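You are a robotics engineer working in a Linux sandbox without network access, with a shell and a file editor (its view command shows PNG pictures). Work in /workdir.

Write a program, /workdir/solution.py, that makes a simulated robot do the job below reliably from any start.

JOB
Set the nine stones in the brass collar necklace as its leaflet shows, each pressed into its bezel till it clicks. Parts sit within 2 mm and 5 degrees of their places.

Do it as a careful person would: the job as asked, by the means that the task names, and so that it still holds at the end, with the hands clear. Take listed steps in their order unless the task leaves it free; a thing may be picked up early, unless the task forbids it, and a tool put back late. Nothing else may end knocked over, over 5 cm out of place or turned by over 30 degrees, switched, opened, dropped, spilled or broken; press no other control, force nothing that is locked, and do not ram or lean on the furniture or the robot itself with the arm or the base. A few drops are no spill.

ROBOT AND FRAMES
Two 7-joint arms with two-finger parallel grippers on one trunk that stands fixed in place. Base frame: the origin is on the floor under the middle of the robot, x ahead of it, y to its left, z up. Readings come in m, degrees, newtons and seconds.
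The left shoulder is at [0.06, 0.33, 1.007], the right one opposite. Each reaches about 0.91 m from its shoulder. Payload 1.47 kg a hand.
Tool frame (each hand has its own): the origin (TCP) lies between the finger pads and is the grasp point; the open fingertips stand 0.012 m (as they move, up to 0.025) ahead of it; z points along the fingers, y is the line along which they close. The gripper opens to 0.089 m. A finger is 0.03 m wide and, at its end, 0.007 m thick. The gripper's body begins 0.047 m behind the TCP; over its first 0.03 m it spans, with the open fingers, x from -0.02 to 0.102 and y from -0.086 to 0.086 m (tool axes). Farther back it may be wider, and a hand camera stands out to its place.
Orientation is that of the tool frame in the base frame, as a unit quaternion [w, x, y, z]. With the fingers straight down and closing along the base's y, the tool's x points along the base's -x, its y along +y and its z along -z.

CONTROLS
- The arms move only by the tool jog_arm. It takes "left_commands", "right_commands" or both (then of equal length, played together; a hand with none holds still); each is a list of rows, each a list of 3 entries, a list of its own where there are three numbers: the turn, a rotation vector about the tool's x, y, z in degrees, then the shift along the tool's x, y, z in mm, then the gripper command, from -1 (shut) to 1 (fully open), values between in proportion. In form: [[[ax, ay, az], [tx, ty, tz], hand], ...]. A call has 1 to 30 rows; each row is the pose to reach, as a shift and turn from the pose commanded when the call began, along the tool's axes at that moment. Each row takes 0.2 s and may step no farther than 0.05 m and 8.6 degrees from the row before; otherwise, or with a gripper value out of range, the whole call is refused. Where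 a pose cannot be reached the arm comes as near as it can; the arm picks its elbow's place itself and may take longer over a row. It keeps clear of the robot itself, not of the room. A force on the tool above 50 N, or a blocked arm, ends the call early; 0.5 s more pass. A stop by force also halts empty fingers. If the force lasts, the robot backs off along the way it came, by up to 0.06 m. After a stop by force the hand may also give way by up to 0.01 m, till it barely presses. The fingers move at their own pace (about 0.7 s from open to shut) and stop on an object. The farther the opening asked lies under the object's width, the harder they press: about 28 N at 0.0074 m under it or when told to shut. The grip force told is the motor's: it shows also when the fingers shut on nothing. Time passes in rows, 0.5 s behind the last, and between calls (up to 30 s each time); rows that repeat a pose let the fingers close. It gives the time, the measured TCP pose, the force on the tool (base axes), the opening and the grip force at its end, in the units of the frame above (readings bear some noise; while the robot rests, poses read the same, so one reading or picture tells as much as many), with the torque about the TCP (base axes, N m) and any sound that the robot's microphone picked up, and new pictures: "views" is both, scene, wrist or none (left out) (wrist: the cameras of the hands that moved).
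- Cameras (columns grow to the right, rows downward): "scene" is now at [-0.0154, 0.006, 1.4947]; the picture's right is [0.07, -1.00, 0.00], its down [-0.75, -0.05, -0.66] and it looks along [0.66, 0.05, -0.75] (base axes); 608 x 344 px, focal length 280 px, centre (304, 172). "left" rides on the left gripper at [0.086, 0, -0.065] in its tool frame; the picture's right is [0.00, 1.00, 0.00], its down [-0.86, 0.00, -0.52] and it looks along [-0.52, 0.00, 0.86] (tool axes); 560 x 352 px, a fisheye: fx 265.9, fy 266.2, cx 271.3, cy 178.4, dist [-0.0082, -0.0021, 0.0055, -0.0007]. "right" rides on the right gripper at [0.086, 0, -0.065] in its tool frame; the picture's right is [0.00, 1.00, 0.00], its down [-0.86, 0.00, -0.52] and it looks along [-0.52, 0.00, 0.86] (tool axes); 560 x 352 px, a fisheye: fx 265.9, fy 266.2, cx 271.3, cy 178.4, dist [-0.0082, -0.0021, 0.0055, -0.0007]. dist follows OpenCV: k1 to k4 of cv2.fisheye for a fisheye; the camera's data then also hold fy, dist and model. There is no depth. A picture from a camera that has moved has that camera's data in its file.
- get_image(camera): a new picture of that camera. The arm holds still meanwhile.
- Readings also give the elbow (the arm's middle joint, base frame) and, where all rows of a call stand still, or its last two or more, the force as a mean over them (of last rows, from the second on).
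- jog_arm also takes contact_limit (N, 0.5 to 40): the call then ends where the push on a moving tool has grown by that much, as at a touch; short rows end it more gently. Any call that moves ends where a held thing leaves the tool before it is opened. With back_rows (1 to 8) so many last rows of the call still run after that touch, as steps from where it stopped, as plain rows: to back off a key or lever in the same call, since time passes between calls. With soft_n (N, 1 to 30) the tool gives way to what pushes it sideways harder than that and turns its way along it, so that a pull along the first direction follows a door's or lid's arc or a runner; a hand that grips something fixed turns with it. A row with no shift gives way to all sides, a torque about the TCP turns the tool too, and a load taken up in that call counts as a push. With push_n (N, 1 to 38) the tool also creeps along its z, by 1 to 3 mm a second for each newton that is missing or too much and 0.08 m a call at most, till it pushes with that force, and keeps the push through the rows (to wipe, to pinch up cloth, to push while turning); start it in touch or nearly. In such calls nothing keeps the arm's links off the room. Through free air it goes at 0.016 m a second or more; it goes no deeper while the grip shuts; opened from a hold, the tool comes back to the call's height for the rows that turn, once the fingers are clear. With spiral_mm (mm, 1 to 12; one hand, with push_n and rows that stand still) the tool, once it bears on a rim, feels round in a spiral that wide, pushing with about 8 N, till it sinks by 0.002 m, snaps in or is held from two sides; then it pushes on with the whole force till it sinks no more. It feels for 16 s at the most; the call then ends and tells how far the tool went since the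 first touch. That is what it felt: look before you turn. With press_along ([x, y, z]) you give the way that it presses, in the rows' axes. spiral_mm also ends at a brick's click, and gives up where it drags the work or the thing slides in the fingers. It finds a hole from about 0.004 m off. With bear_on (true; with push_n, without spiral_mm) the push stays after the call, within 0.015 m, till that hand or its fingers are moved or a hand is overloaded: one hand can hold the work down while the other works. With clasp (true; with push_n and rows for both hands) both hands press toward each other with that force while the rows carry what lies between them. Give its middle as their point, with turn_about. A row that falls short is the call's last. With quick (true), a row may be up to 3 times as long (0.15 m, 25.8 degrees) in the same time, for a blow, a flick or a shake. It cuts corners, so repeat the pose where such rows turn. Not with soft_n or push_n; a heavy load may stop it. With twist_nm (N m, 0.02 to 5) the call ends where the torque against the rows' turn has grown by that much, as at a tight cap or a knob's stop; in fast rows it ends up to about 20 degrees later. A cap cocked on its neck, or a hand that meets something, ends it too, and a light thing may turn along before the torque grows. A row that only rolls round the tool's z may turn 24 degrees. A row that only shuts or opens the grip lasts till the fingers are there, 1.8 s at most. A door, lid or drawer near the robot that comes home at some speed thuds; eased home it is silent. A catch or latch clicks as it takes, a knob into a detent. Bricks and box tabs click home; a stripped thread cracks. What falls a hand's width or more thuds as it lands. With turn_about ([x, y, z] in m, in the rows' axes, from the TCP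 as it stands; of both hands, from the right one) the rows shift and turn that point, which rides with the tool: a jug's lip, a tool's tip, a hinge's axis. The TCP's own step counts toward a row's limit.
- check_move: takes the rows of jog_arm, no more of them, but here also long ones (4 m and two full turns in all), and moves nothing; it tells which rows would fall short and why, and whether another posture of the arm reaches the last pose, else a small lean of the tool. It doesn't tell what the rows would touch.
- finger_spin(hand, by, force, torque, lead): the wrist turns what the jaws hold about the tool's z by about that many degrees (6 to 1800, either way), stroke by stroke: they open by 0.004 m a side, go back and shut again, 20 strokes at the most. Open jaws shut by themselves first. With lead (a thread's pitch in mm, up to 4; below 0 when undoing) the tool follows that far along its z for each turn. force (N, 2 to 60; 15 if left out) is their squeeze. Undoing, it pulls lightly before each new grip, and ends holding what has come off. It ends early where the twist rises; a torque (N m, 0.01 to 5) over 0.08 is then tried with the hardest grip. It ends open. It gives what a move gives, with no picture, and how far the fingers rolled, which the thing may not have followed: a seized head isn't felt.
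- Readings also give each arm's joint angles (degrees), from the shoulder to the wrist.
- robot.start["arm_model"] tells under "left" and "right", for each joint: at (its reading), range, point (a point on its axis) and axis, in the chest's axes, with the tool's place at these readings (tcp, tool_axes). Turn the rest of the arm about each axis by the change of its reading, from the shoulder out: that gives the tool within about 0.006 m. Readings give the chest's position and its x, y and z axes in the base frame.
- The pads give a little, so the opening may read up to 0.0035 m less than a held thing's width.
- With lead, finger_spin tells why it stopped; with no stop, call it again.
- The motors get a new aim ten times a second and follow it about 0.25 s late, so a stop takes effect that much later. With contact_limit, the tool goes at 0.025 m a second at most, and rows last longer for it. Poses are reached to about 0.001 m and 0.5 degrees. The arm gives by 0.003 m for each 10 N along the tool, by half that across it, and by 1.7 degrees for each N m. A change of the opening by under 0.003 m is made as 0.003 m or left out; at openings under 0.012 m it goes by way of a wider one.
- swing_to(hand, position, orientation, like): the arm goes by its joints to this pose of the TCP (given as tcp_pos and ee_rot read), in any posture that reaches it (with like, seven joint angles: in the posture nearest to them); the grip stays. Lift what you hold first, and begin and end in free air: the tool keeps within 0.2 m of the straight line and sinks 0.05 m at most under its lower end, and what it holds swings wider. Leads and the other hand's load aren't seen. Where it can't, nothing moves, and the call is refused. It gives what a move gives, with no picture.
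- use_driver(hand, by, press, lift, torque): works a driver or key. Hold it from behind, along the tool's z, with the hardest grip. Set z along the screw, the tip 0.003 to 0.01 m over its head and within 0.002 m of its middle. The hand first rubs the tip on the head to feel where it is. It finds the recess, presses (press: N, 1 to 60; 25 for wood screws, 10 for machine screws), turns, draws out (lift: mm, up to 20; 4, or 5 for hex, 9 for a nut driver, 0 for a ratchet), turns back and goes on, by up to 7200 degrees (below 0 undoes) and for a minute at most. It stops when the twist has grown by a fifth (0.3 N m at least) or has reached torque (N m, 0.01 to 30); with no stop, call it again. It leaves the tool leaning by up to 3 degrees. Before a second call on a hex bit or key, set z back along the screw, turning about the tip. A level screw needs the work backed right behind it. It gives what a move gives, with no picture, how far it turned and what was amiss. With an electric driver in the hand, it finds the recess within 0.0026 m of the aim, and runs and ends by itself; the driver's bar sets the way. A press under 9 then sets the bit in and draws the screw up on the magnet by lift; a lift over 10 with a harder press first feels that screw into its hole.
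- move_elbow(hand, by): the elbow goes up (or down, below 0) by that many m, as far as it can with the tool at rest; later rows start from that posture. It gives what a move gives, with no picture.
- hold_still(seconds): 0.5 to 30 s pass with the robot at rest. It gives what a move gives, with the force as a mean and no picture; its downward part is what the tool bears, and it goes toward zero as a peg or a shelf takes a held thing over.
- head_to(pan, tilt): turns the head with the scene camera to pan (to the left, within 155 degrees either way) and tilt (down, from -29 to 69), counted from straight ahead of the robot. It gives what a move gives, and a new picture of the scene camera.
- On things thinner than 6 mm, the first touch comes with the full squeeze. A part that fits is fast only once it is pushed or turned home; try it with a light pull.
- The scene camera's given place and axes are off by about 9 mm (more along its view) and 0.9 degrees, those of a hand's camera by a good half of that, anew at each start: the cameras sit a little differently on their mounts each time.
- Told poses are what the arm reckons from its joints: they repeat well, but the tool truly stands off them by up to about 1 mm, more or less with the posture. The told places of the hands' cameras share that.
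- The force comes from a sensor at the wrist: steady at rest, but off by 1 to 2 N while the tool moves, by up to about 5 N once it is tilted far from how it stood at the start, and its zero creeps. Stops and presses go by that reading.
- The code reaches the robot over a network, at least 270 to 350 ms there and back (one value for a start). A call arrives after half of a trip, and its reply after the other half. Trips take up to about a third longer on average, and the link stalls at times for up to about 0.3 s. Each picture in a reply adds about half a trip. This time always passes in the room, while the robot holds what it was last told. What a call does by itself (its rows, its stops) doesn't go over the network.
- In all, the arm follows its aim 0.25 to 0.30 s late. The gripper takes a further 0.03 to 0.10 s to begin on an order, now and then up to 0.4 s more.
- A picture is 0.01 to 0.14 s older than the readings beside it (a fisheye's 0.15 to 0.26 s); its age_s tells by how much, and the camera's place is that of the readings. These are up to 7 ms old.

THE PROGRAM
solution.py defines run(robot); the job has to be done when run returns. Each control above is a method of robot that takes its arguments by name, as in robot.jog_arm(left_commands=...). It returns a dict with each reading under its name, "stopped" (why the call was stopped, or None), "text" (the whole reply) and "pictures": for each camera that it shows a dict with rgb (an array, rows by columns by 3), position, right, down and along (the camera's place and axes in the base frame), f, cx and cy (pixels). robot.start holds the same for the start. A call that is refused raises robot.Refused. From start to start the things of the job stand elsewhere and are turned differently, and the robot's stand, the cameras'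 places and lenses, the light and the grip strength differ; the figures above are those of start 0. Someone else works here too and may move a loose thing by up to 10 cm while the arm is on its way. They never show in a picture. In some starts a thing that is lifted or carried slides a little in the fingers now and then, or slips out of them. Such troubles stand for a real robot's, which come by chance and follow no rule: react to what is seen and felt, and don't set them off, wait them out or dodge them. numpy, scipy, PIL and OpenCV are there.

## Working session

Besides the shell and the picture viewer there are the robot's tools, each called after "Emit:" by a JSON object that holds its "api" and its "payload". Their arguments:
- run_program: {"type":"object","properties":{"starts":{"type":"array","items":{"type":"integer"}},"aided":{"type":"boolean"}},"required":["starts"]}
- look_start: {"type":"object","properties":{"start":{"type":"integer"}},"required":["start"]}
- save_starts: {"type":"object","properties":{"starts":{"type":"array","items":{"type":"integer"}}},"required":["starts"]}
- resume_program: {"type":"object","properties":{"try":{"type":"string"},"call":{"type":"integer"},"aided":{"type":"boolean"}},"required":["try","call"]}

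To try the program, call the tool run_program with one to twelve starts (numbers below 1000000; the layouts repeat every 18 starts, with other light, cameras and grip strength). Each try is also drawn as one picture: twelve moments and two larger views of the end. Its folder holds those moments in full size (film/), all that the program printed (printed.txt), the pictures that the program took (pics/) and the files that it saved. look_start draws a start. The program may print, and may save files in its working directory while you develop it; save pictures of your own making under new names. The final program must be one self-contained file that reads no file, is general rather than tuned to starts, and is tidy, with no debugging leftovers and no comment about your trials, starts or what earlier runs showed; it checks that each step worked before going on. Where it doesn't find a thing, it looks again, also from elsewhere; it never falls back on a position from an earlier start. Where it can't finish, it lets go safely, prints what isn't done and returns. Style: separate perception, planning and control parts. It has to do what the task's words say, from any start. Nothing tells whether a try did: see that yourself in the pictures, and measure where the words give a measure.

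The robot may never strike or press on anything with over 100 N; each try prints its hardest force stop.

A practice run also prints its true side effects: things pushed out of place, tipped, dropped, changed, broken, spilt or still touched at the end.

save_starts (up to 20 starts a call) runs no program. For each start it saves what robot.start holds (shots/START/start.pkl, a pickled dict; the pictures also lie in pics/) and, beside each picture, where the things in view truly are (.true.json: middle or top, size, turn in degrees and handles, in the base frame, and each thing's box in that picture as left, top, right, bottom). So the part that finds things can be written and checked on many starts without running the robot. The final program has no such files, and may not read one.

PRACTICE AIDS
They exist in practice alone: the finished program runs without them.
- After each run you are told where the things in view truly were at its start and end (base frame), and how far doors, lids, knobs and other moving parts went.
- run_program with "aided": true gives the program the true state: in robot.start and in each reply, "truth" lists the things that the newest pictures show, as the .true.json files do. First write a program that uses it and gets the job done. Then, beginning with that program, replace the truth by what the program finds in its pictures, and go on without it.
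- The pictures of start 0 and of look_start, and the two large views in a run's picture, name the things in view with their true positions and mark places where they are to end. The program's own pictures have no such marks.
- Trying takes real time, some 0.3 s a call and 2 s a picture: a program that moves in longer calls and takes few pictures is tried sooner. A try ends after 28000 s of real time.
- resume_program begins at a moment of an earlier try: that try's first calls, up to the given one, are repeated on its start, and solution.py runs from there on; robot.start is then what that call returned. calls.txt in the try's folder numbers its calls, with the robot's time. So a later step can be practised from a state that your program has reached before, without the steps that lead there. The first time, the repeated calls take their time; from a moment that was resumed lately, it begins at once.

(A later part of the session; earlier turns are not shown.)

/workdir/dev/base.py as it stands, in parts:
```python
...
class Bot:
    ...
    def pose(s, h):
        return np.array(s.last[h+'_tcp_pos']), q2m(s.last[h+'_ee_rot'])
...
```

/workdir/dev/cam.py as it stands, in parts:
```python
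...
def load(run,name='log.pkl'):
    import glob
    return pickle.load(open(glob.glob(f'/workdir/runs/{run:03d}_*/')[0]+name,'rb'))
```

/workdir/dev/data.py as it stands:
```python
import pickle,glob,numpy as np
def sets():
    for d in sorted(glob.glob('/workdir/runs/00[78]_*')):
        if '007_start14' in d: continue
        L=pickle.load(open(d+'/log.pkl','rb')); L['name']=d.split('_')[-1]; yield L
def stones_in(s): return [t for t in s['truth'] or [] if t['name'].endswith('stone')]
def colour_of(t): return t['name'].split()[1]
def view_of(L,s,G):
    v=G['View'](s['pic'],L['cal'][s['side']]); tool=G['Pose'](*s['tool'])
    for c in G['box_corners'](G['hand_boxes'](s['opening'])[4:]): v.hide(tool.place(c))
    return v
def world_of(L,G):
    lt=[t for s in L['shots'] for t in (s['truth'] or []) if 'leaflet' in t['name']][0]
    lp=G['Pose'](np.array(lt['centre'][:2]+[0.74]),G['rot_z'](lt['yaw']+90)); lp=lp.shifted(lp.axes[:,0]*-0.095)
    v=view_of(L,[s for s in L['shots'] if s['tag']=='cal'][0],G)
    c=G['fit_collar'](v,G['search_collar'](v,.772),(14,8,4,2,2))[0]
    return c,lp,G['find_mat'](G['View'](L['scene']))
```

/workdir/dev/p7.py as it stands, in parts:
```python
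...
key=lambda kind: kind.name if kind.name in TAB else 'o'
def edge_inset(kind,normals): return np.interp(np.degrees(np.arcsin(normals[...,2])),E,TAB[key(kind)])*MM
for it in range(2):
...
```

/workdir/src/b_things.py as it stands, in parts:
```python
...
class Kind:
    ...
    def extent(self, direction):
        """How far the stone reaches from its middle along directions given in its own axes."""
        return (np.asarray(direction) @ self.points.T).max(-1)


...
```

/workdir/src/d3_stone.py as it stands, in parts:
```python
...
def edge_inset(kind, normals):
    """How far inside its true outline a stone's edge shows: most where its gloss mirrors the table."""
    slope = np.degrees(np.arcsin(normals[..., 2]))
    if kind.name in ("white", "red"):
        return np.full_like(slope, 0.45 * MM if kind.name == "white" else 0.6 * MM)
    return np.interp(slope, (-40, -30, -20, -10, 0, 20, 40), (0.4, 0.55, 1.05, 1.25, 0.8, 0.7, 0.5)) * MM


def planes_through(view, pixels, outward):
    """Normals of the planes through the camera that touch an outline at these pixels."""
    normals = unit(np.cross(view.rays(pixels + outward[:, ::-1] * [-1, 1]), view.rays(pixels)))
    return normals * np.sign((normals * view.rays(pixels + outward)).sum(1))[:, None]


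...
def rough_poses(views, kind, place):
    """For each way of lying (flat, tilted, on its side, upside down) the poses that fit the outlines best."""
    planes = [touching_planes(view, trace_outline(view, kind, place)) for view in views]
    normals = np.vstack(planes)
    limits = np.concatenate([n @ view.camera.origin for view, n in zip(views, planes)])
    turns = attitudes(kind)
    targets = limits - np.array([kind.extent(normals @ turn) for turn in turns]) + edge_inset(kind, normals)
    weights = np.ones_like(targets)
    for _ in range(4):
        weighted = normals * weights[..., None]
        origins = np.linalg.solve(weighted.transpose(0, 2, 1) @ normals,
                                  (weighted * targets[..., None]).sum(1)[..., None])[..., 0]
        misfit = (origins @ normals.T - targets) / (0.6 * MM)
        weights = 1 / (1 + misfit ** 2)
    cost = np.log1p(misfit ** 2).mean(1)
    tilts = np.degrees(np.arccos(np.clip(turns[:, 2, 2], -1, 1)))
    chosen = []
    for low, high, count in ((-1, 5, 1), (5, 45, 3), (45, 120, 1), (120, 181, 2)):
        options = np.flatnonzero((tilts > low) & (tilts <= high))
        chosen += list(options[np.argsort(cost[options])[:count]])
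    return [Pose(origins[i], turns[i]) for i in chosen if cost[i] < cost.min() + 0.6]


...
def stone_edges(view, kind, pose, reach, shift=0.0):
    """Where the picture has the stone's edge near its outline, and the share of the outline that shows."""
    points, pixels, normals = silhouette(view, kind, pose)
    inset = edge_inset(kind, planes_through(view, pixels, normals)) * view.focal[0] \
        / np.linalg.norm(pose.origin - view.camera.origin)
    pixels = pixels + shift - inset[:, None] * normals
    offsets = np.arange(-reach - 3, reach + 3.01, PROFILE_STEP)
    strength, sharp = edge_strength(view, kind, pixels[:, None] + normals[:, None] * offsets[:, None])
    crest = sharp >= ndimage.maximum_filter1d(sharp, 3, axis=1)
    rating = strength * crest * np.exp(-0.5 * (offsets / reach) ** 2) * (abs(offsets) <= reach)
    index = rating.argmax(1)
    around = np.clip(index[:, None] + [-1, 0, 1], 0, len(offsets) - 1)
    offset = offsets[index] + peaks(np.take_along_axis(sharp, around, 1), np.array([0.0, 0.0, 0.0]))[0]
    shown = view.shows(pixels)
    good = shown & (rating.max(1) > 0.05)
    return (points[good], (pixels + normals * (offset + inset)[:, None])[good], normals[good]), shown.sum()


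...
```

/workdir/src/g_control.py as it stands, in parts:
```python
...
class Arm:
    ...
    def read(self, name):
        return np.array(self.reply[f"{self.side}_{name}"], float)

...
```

View /workdir/dev/v/a.png

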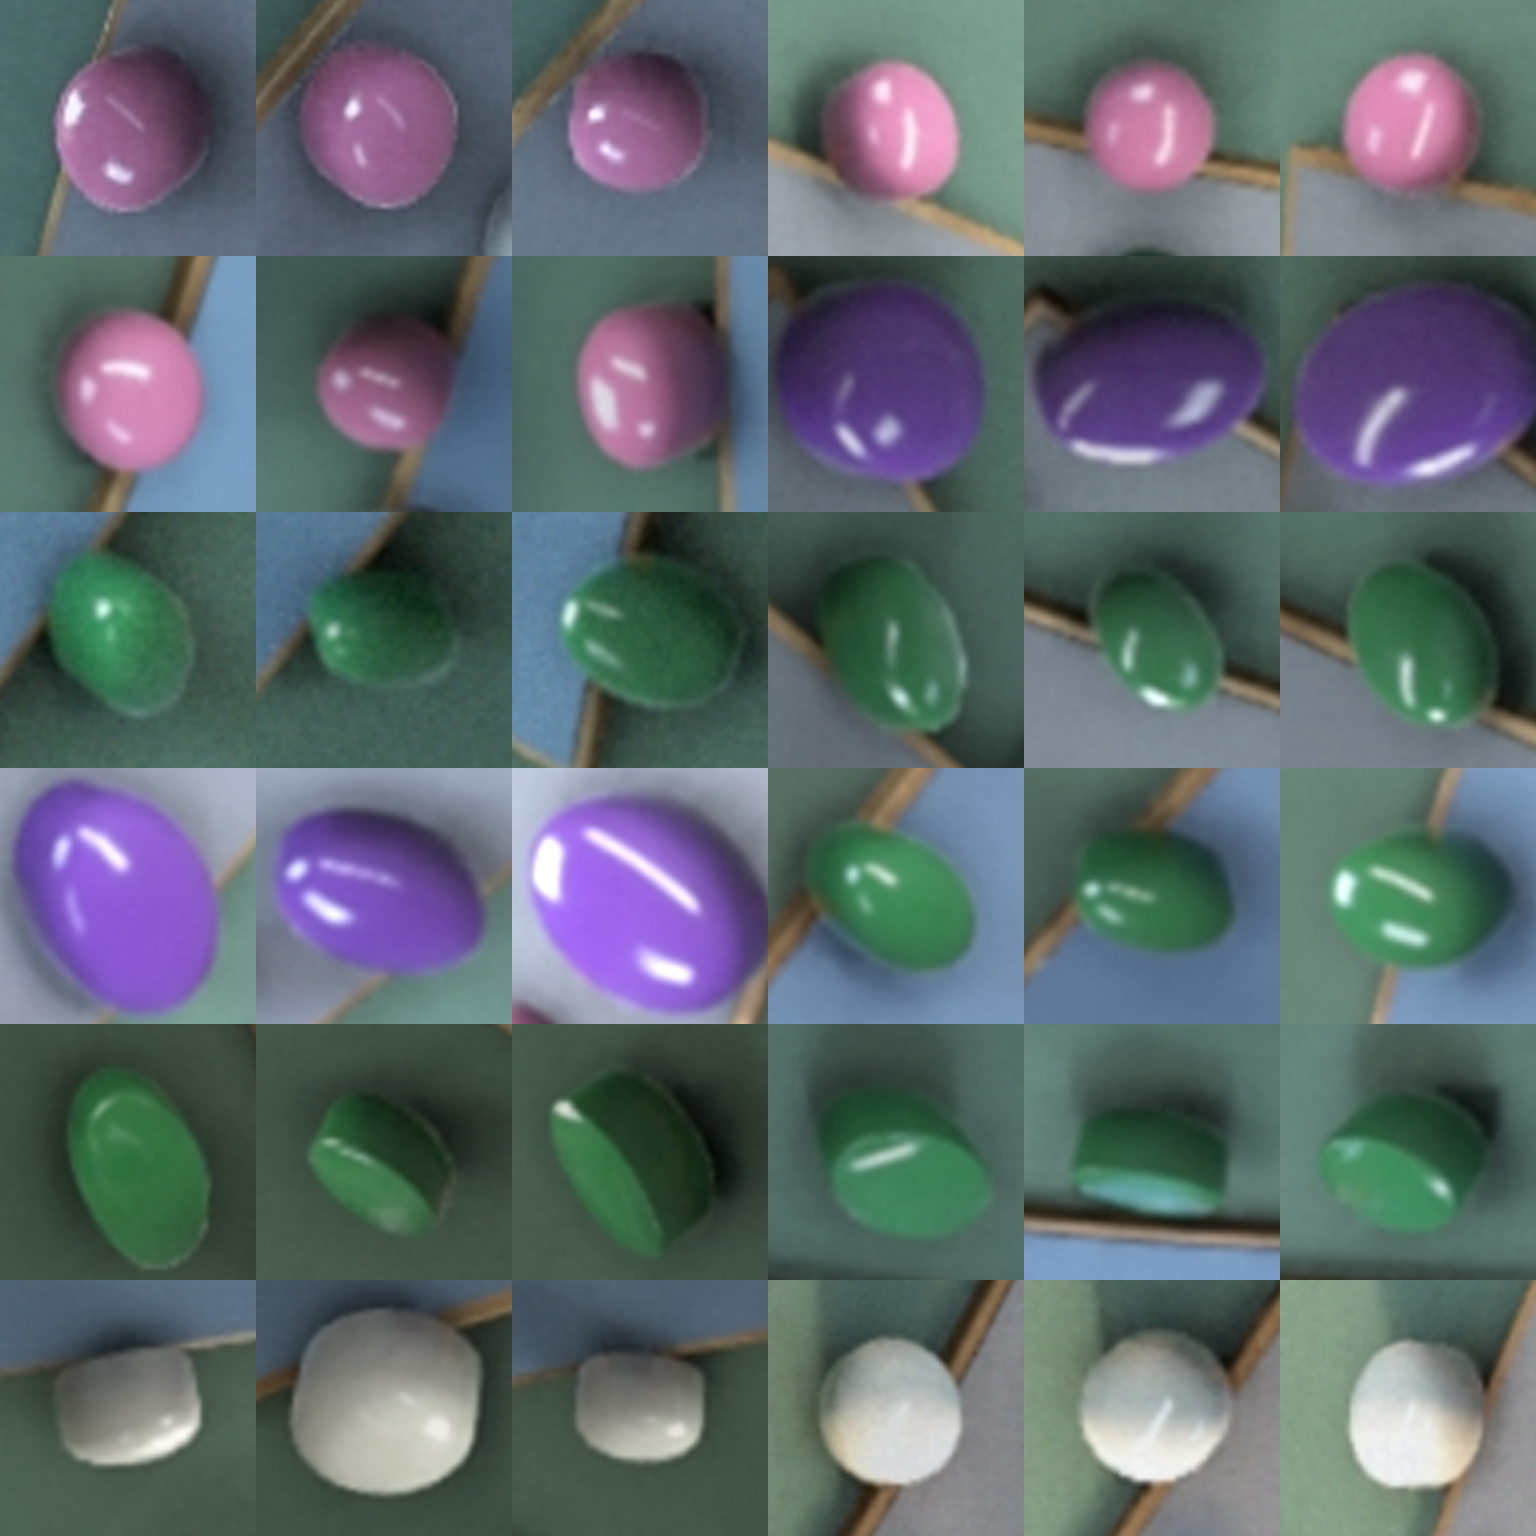

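```bash
cd /workdir && python3 - <<'EOF'
s=open('src/d3_stone.py').read()
s=s.replace("targets = limits - np.array([kind.extent(normals @ turn) for turn in turns]) + edge_inset(kind, normals)","targets = limits - np.array([kind.extent(normals @ turn) for turn in turns]) + edge_inset(kind, normals @ turns)")
s=s.replace("edge_inset(kind, planes_through(view, pixels, normals))","edge_inset(kind, planes_through(view, pixels, normals) @ pose.axes)")
s=s.replace("np.arcsin(normals[..., 2])","np.arcsin(np.clip(normals[..., 2], -1, 1))")
open('src/d3_stone.py','w').write(s)
s=open('dev/p7.py').read()
s=s.replace("np.arcsin(normals[...,2])","np.arcsin(np.clip(normals[...,2],-1,1))")
open('dev/p7.py','w').write(s)
EOF
cd dev; export OMP_NUM_THREADS=1; (python3 p7.py 1,1,1 2.0; python3 p7.py .5,1,1 2.5) & (python3 p7.py 1,1,1 3.5; python3 p7.py .5,1,1 3.5); wait
```

```text
1,1,1 3.5 flat tilt 2.89 10.2 tilted 2.9 10.2 ag 0.79 0.6 z 0.68 2.1 yaw 0.97 
    [0.07 0.28 1.   1.17 0.5  0.36 0.38 0.29 0.26] [0.26 0.05 0.21 0.42 0.33 0.18 0.45 0.26 0.2 ] [-0.    0.19  0.28  0.21  0.2   0.22  0.2   0.08  0.17]
1,1,1 2.0 flat tilt 2.71 7.0 tilted 3.35 12.5 ag 0.79 0.6 z 0.68 2.3 yaw 0.96 
    [0.07 0.26 0.93 1.1  0.48 0.34 0.38 0.28 0.26] [0.25 0.06 0.18 0.37 0.34 0.16 0.45 0.24 0.23] [-0.    0.18  0.25  0.2   0.15  0.17  0.19  0.07  0.15]
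.5,1,1 3.5 flat tilt 2.36 5.0 tilted 2.65 8.8 ag 0.8 0.57 z 0.61 2.2 yaw 0.99 
    [0.16 0.4  0.99 1.2  0.49 0.35 0.39 0.31 0.29] [0.31 0.1  0.29 0.56 0.38 0.15 0.47 0.26 0.25] [-0.    0.19  0.28  0.21  0.2   0.22  0.2   0.08  0.17]
.5,1,1 2.5 flat tilt 2.4 6.0 tilted 2.79 10.4 ag 0.8 0.57 z 0.62 2.0 yaw 0.94 
    [0.16 0.38 0.96 1.15 0.49 0.34 0.39 0.29 0.29] [0.33 0.09 0.29 0.5  0.39 0.16 0.5  0.27 0.25] [0.02 0.2  0.26 0.2  0.16 0.18 0.19 0.07 0.16]
```

```bash
cd /workdir
cat dev/e1.py dev/e2.py; cut -c1-260 runs/005_start1/printed.txt | head -50; echo; cut -c1-220 runs/006_start1/printed.txt | head -40; python3 - <<'EOF'
import pickle
L=pickle.load(open('/workdir/runs/008_start14/log.pkl','rb'))
print(L['trace'][5][-1])
EOF
```

```text
MOUNT1=np.r_[np.array([5.48,-0.31,3.36])/1000,np.radians([0.37,-0.15,0.35])]
def brief(b,h,tag=''):
    r=b.last; print(tag,np.round(np.array(r[h+'_tcp_pos'])*1000,1),r[h+'_ft_force'],r[h+'_ft_torque'],r[h+'_opening'],r[h+'_grasp_force'],r['stopped'],[l for l in r['text'].split('\n') if not l.startswith(('left','right','chest','head','time'))])
def collar_now(b,h,guess=None,tag='c'):
    v=View(b.pic(h,tag)['pic'],MOUNT1); n=0
    if guess is not None: p,n=fit_collar(v,guess,(8,4,2,2))
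    if n<50: p,n=fit_collar(v,search_collar(v,0.772),(14,8,4,2,2))
    print('collar',np.round(p.origin*1000,2),round(p.yaw,2),n); return p
def run(robot):
    b=Bot(robot); h='left'
    b.go('right',[0.4,-0.4,1.05],DOWN)
    def pick(x,y,yaw,w,z=0.746,grip=0.0055):
        turn(b,h,[x,y,0.83],yaw,grip=g_of(w+0.014)); turn(b,h,[x,y,z+grip+0.025+0.004],yaw,hold=2); turn(b,h,[x,y,z+grip+0.025],yaw,hold=2); brief(b,h,'down'); b.pic(h,'pre')
        b.still(h,-1,n=5); brief(b,h,'shut'); b.pic(h,'shut'); turn(b,h,[x,y,0.86],yaw); b.pic(h,'held')
    pick(0.5594,0.2496,-25.6+90,0.027)
    turn(b,h,[0.45,0.08,0.93],0)
    R=rz(90)@ry(-59)@DOWN
    for yaw,d in ((0,0.17),(90,0.25),(90,0.17)):
        turn(b,h,[0.45,0.08,0.93],yaw if yaw==0 else yaw)
        b.go('right',aim([0.45,0.08,0.92],rz(90)@ry(-40)@DOWN,0.3),rz(-90+180)@ry(-40)@DOWN) if False else None
    turn(b,h,[0.45,0.08,0.93],0)
    R=rz(90)@ry(-59)@DOWN
    b.go('right',[0.45,-0.25,1.0],rz(-30)@DOWN)
    print(b.last['right_joint angles'])
    r=b.upd(robot.swing_to(hand='right',position=list(aim([0.45,0.08,0.92],R,0.26)),orientation=m2q(R)))
    b.pic('right','obs'); b.go('right',aim([0.45,0.08,0.905],R,0.165),R); b.pic('right','obs')
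    b.go('right',aim([0.45,0.08,0.92],R,0.28),R); turn(b,h,[0.45,0.08,0.93],90); b.pic('right','obs')
    b.go('right',aim([0.45,0.08,0.92],R,0.45)+[0,0,0.08],R); b.pic('right','obs')
    turn(b,h,[0.53,-0.04,0.86],3.6); c=collar_now(b,h)
    for z in (0.825,0.815,0.812):
        t=c.place(on_arc(0.)); turn(b,h,[t[0],t[1],z],c.yaw+90,hold=2); brief(b,h,'hover'); c=collar_now(b,h,c)
    t=c.place(on_arc(0.)); print('target',t)
    r=b.go(h,[t[0],t[1],0.795],b.pose(h)[1],step=0.001,contact_limit=3); brief(b,h,'touch'); print(r['text']); b.pic(h,'touch')
    b.still(h); brief(b,h,'still')
    for k in range(10):
        b.upd(robot.jog_arm(left_commands=[[[0,0,0],[0,0,0.6],-1],[[0,0,0],[0,0,1.2],-1],[[0,0,0],[0,0,1.2],-1],[[0,0,0],[0,0,1.2],-1]])); brief(b,h,'push')
        if abs(b.last['left_ft_force'][2])>38 or 'click' in b.last['text']: break
    b.pic(h,'pressed'); b.still(h,g_of(0.04),n=4); brief(b,h,'open'); p,R=b.pose(h); b.go(h,p+[0,0,0.03],R); b.pic(h,'after')
    # close views of the bezels
    for yaw in (0,60,120,180,240):
        for a in (-70,-25,25,70):
            q=c.place(on_arc(float(a))); R=rz(yaw)@ry(5)@DOWN
            p=aim([q[0],q[1],0.774],R,0.135)
            turn(b,h,p,yaw,5,grip=1); b.pic(h,'bez')
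    b.save()
def run(robot):
    b=Bot(robot); h='left'; b.grip[h]=-1; brief(b,h,'start')
    for f in (10,20,26,32,38):
        b.still(h,n=8,push_n=f,bear_on=True); brief(b,h,'push%d'%f)
    b.pic(h,'pressed')
    for k in range(4):
        b.upd(robot.jog_arm(left_commands=[[[0,0,0],[0,0,0.6],-1],[[0,0,0],[0,0,1.2],-1],[[0,0,0],[0,0,1.2],-1],[[0,0,0],[0,0,1.2],-1]])); brief(b,h,'push')
    b.pic(h,'pressed')
    p,R=b.pose(h); b.go(h,p+[0,0,0.0],R); brief(b,h,'x')
    b.still(h,g_of(0.04),n=4); brief(b,h,'open'); p,R=b.pose(h); b.go(h,p+[0,0,0.03],R); b.pic(h,'after'); brief(b,h)
    b.save()
down [559.1 249.8 777.4] [-0.1, -0.1, 0.0] [0.03, -0.01, 0.01] 0.0407 0.1 None []
shut [559.2 249.8 777.4] [-0.1, 0.1, 0.1] [-0.01, 0.0, 0.01] 0.0266 28.0 None []
[-104.0, 28.0, 125.2, 125.6, -23.5, 73.1, -118.2]
collar [608.75 -40.77 772.25] -86.51 208
hover [511.3 -46.4 825.4] [-0.1, 0.3, -0.1] [-0.04, -0.01, 0.0] 0.0266 28.0 None []
collar [608.75 -41.08 772.21] -86.59 180
hover [511.5 -47.5 814.5] [-0.1, 0.3, -0.3] [-0.04, -0.01, 0.0] 0.0266 27.3 None []
collar [608.78 -40.91 772.05] -86.45 172
hover [512.  -46.4 812.6] [-0.2, 0.1, 0.0] [-0.01, -0.03, 0.0] 0.0266 28.2 None []
collar [608.61 -41.06 771.77] -86.81 168
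target [ 0.51136266 -0.04648568  0.77175096]
STOP stopped in row 12 (left hand): the force on the tool changed by as much as was asked; the commanded pose now lies on the row's line, as far along as the tool got
touch [511.7 -46.8 804.4] [-0.1, 0.0, 0.2] [-0.01, 0.0, 0.0] 0.0266 27.9 stopped in row 12 (left hand): the force on the tool changed by as much as was asked; the commanded pose now lies on the row's line, as far along as the tool got ["stopped in row 12 (left
time_s: 47.5
left_tcp_pos: [0.5117, -0.0468, 0.8044]
left_ee_rot: [-0.004, -0.03, 1.0, -0.002]
left_ft_force: [-0.1, 0.0, 0.2]
left_ft_torque: [-0.01, 0.0, 0.0]
left_opening: 0.0266
left_grasp_force: 27.9
left_joint angles: [37.8, 33.7, 2.2, 98.1, -1.0, 48.4, -136.2]
left_elbow: [0.2222, 0.202, 1.2219]
right_tcp_pos: [0.4502, -0.2702, 1.0393]
right_ee_rot: [-0.348, 0.616, -0.615, -0.347]
right_ft_force: [-0.3, -0.2, 0.2]
right_ft_torque: [0.0, -0.04, -0.06]
right_opening: 0.0888
right_grasp_force: 0.0
right_joint angles: [-116.5, 36.4, 108.4, 129.9, 26.3, 69.2, 76.3]
right_elbow: [0.0329, -0.4959, 1.2529]
left joints allow a turn about the tool's z of: [70.0, -340.0]
chest position: [-0.0001, 0.0001, 1.0071]
chest axes: [[1.0, 0.0, 0.0], [0.0, 1.0, 0.0], [0.0, 0.0, 1.0]]
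head pan, tilt: [-9.8, 54.9]
stopped in row 12 (left hand): the force on the tool changed by as much as was asked; the commanded pose now lies on the row's line, as far along as the tool got
still [511.7 -46.8 804.4] [-0.4, 0.2, 0.0] [0.0, -0.04, 0.0] 0.0266 27.2 None []
push [511.7 -46.9 804.3] [-0.4, 0.5, 2.5] [0.0, 0.01, 0.0] 0.0266 28.0 None []
push [511.7 -47.  804.2] [-1.3, 0.8, 4.1] [0.04, -0.02, 0.0] 0.0266 27.7 None []
push [511.7 -47.1 804.2] [-1.8, 1.5, 6.0] [0.06, 0.05, 0.0] 0.0266 28.2 None []
push [511.8 -47.2 804.2] [-3.7, 3.1, 9.5] [0.07, 0.05, 0.0] 0.0266 27.8 None []
push [511.8 -47.  804.2] [-4.0, 2.5, 10.7] [0.05, 0.1, 0.0] 0.0266 27.6 None []
push [511.9 -47.2 804.1] [-5.2, 4.2, 12.7] [0.12, 0.1, 0.0] 0.0266 27.7 None []
push [511.9 -47.1 804.1] [-5.7, 3.7, 14.0] [0.1, 0.13, -0.01] 0.0266 27.5 None []
push [512.  -47.3 804.1] [-6.7, 5.4, 16.0] [0.17, 0.16, -0.01] 0.0266 27.6 None []
push [512.  -47.2 804.1] [-7.2, 5.1, 17.6] [0.15, 0.19, -0.01] 0.0266 28.2 None []
push [512.  -47.2 804. ] [-8.5, 6.1, 20.8] [0.17, 0.23, 0.01] 0.0266 28.3 None []
open [511.8 -46.8 804.3] [0.2, 0.2, 0.0] [-0.03, 0.04, -0.01] 0.0396 0.1 None []

start [511.7 -46.9 804.4] [-0.4, 0.2, 0.0] [0.0, -0.04, 0.0] 0.0266 28.7 None []
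push10 [511.9 -47.2 804.2] [-4.7, 2.9, 10.0] [0.08, 0.08, 0.0] 0.0266 27.8 None []
push20 [512.  -47.3 804. ] [-9.2, 6.9, 20.3] [0.16, 0.23, 0.01] 0.0266 27.8 None []
push26 [511.4 -47.1 803. ] [-12.1, 10.0, 26.3] [0.29, 0.27, 0.0] 0.0266 27.7 None ['heard: snap']
push32 [511.8 -47.  801.3] [-12.8, 11.7, 32.5] [0.29, 0.36, 0.01] 0.0266 27.8 None []
push38 [511.9 -47.  801.3] [-15.2, 13.9, 37.6] [0.31, 0.44, 0.01] 0.0266 28.3 None []
push [511.9 -47.  801.3] [-16.4, 14.4, 39.2] [0.36, 0.4, 0.0] 0.0266 28.0 None []
push [511.9 -47.  801.3] [-18.0, 15.9, 42.5] [0.36, 0.43, -0.01] 0.0266 28.2 None []
push [512.  -47.  801.3] [-4.3, 2.6, 5.0] [-0.01, 0.06, 0.01] 0.0266 28.1 stopped in row 3 (left hand): the force on the tool passed its limit at 51 N (the readings are from after the stop); the commanded pose is now the
push [512.  -47.  801.3] [-3.9, 2.8, 5.6] [-0.04, 0.09, 0.0] 0.0266 28.1 None ['stops so far: 1, the hardest at 51 N']
x [512.  -47.  801.3] [-4.0, 3.0, 5.7] [-0.07, 0.08, 0.01] 0.0266 27.9 None ['stops so far: 1, the hardest at 51 N']
open [512.  -46.9 801.4] [0.4, 0.4, 0.2] [-0.07, 0.06, 0.0] 0.0396 0.1 None ['stops so far: 1, the hardest at 51 N']
 [512.8 -47.5 829.5] [0.1, 0.1, -0.1] [-0.01, 0.02, 0.0] 0.0396 0.1 None ['stops so far: 1, the hardest at 51 N']
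time_s: 18.2
left_tcp_pos: [0.5391, 0.121, 0.8845]
left_ee_rot: [0.086, -0.17, 0.982, 0.015]
left_ft_force: [-0.5, 0.2, -0.1]
left_ft_torque: [-0.03, -0.07, -0.02]
left_opening: 0.0887
left_grasp_force: 0.1
left_joint angles: [141.9, -29.1, -109.2, 117.0, -44.6, 54.3, -104.3]
left_elbow: [0.2152, 0.3878, 1.2551]
right_tcp_pos: [0.3594, -0.4696, 0.995]
right_ee_rot: [0.001, 0.607, 0.795, -0.001]
right_ft_force: [-0.2, -0.2, -0.1]
right_ft_torque: [0.03, -0.02, 0.0]
right_opening: 0.0887
right_grasp_force: 0.1
right_joint angles: [17.0, -35.5, -34.4, 138.3, -20.1, 73.2, -111.4]
right_elbow: [-0.0612, -0.3979, 1.2709]
left joints allow a turn about the tool's z of: [80.0, -290.0]
chest position: [-0.0001, -0.0001, 1.0071]
chest axes: [[1.0, 0.0, 0.0001], [0.0, 1.0, 0.0], [-0.0001, 0.0, 1.0]]
head pan, tilt: [0.0, 50.0]
```

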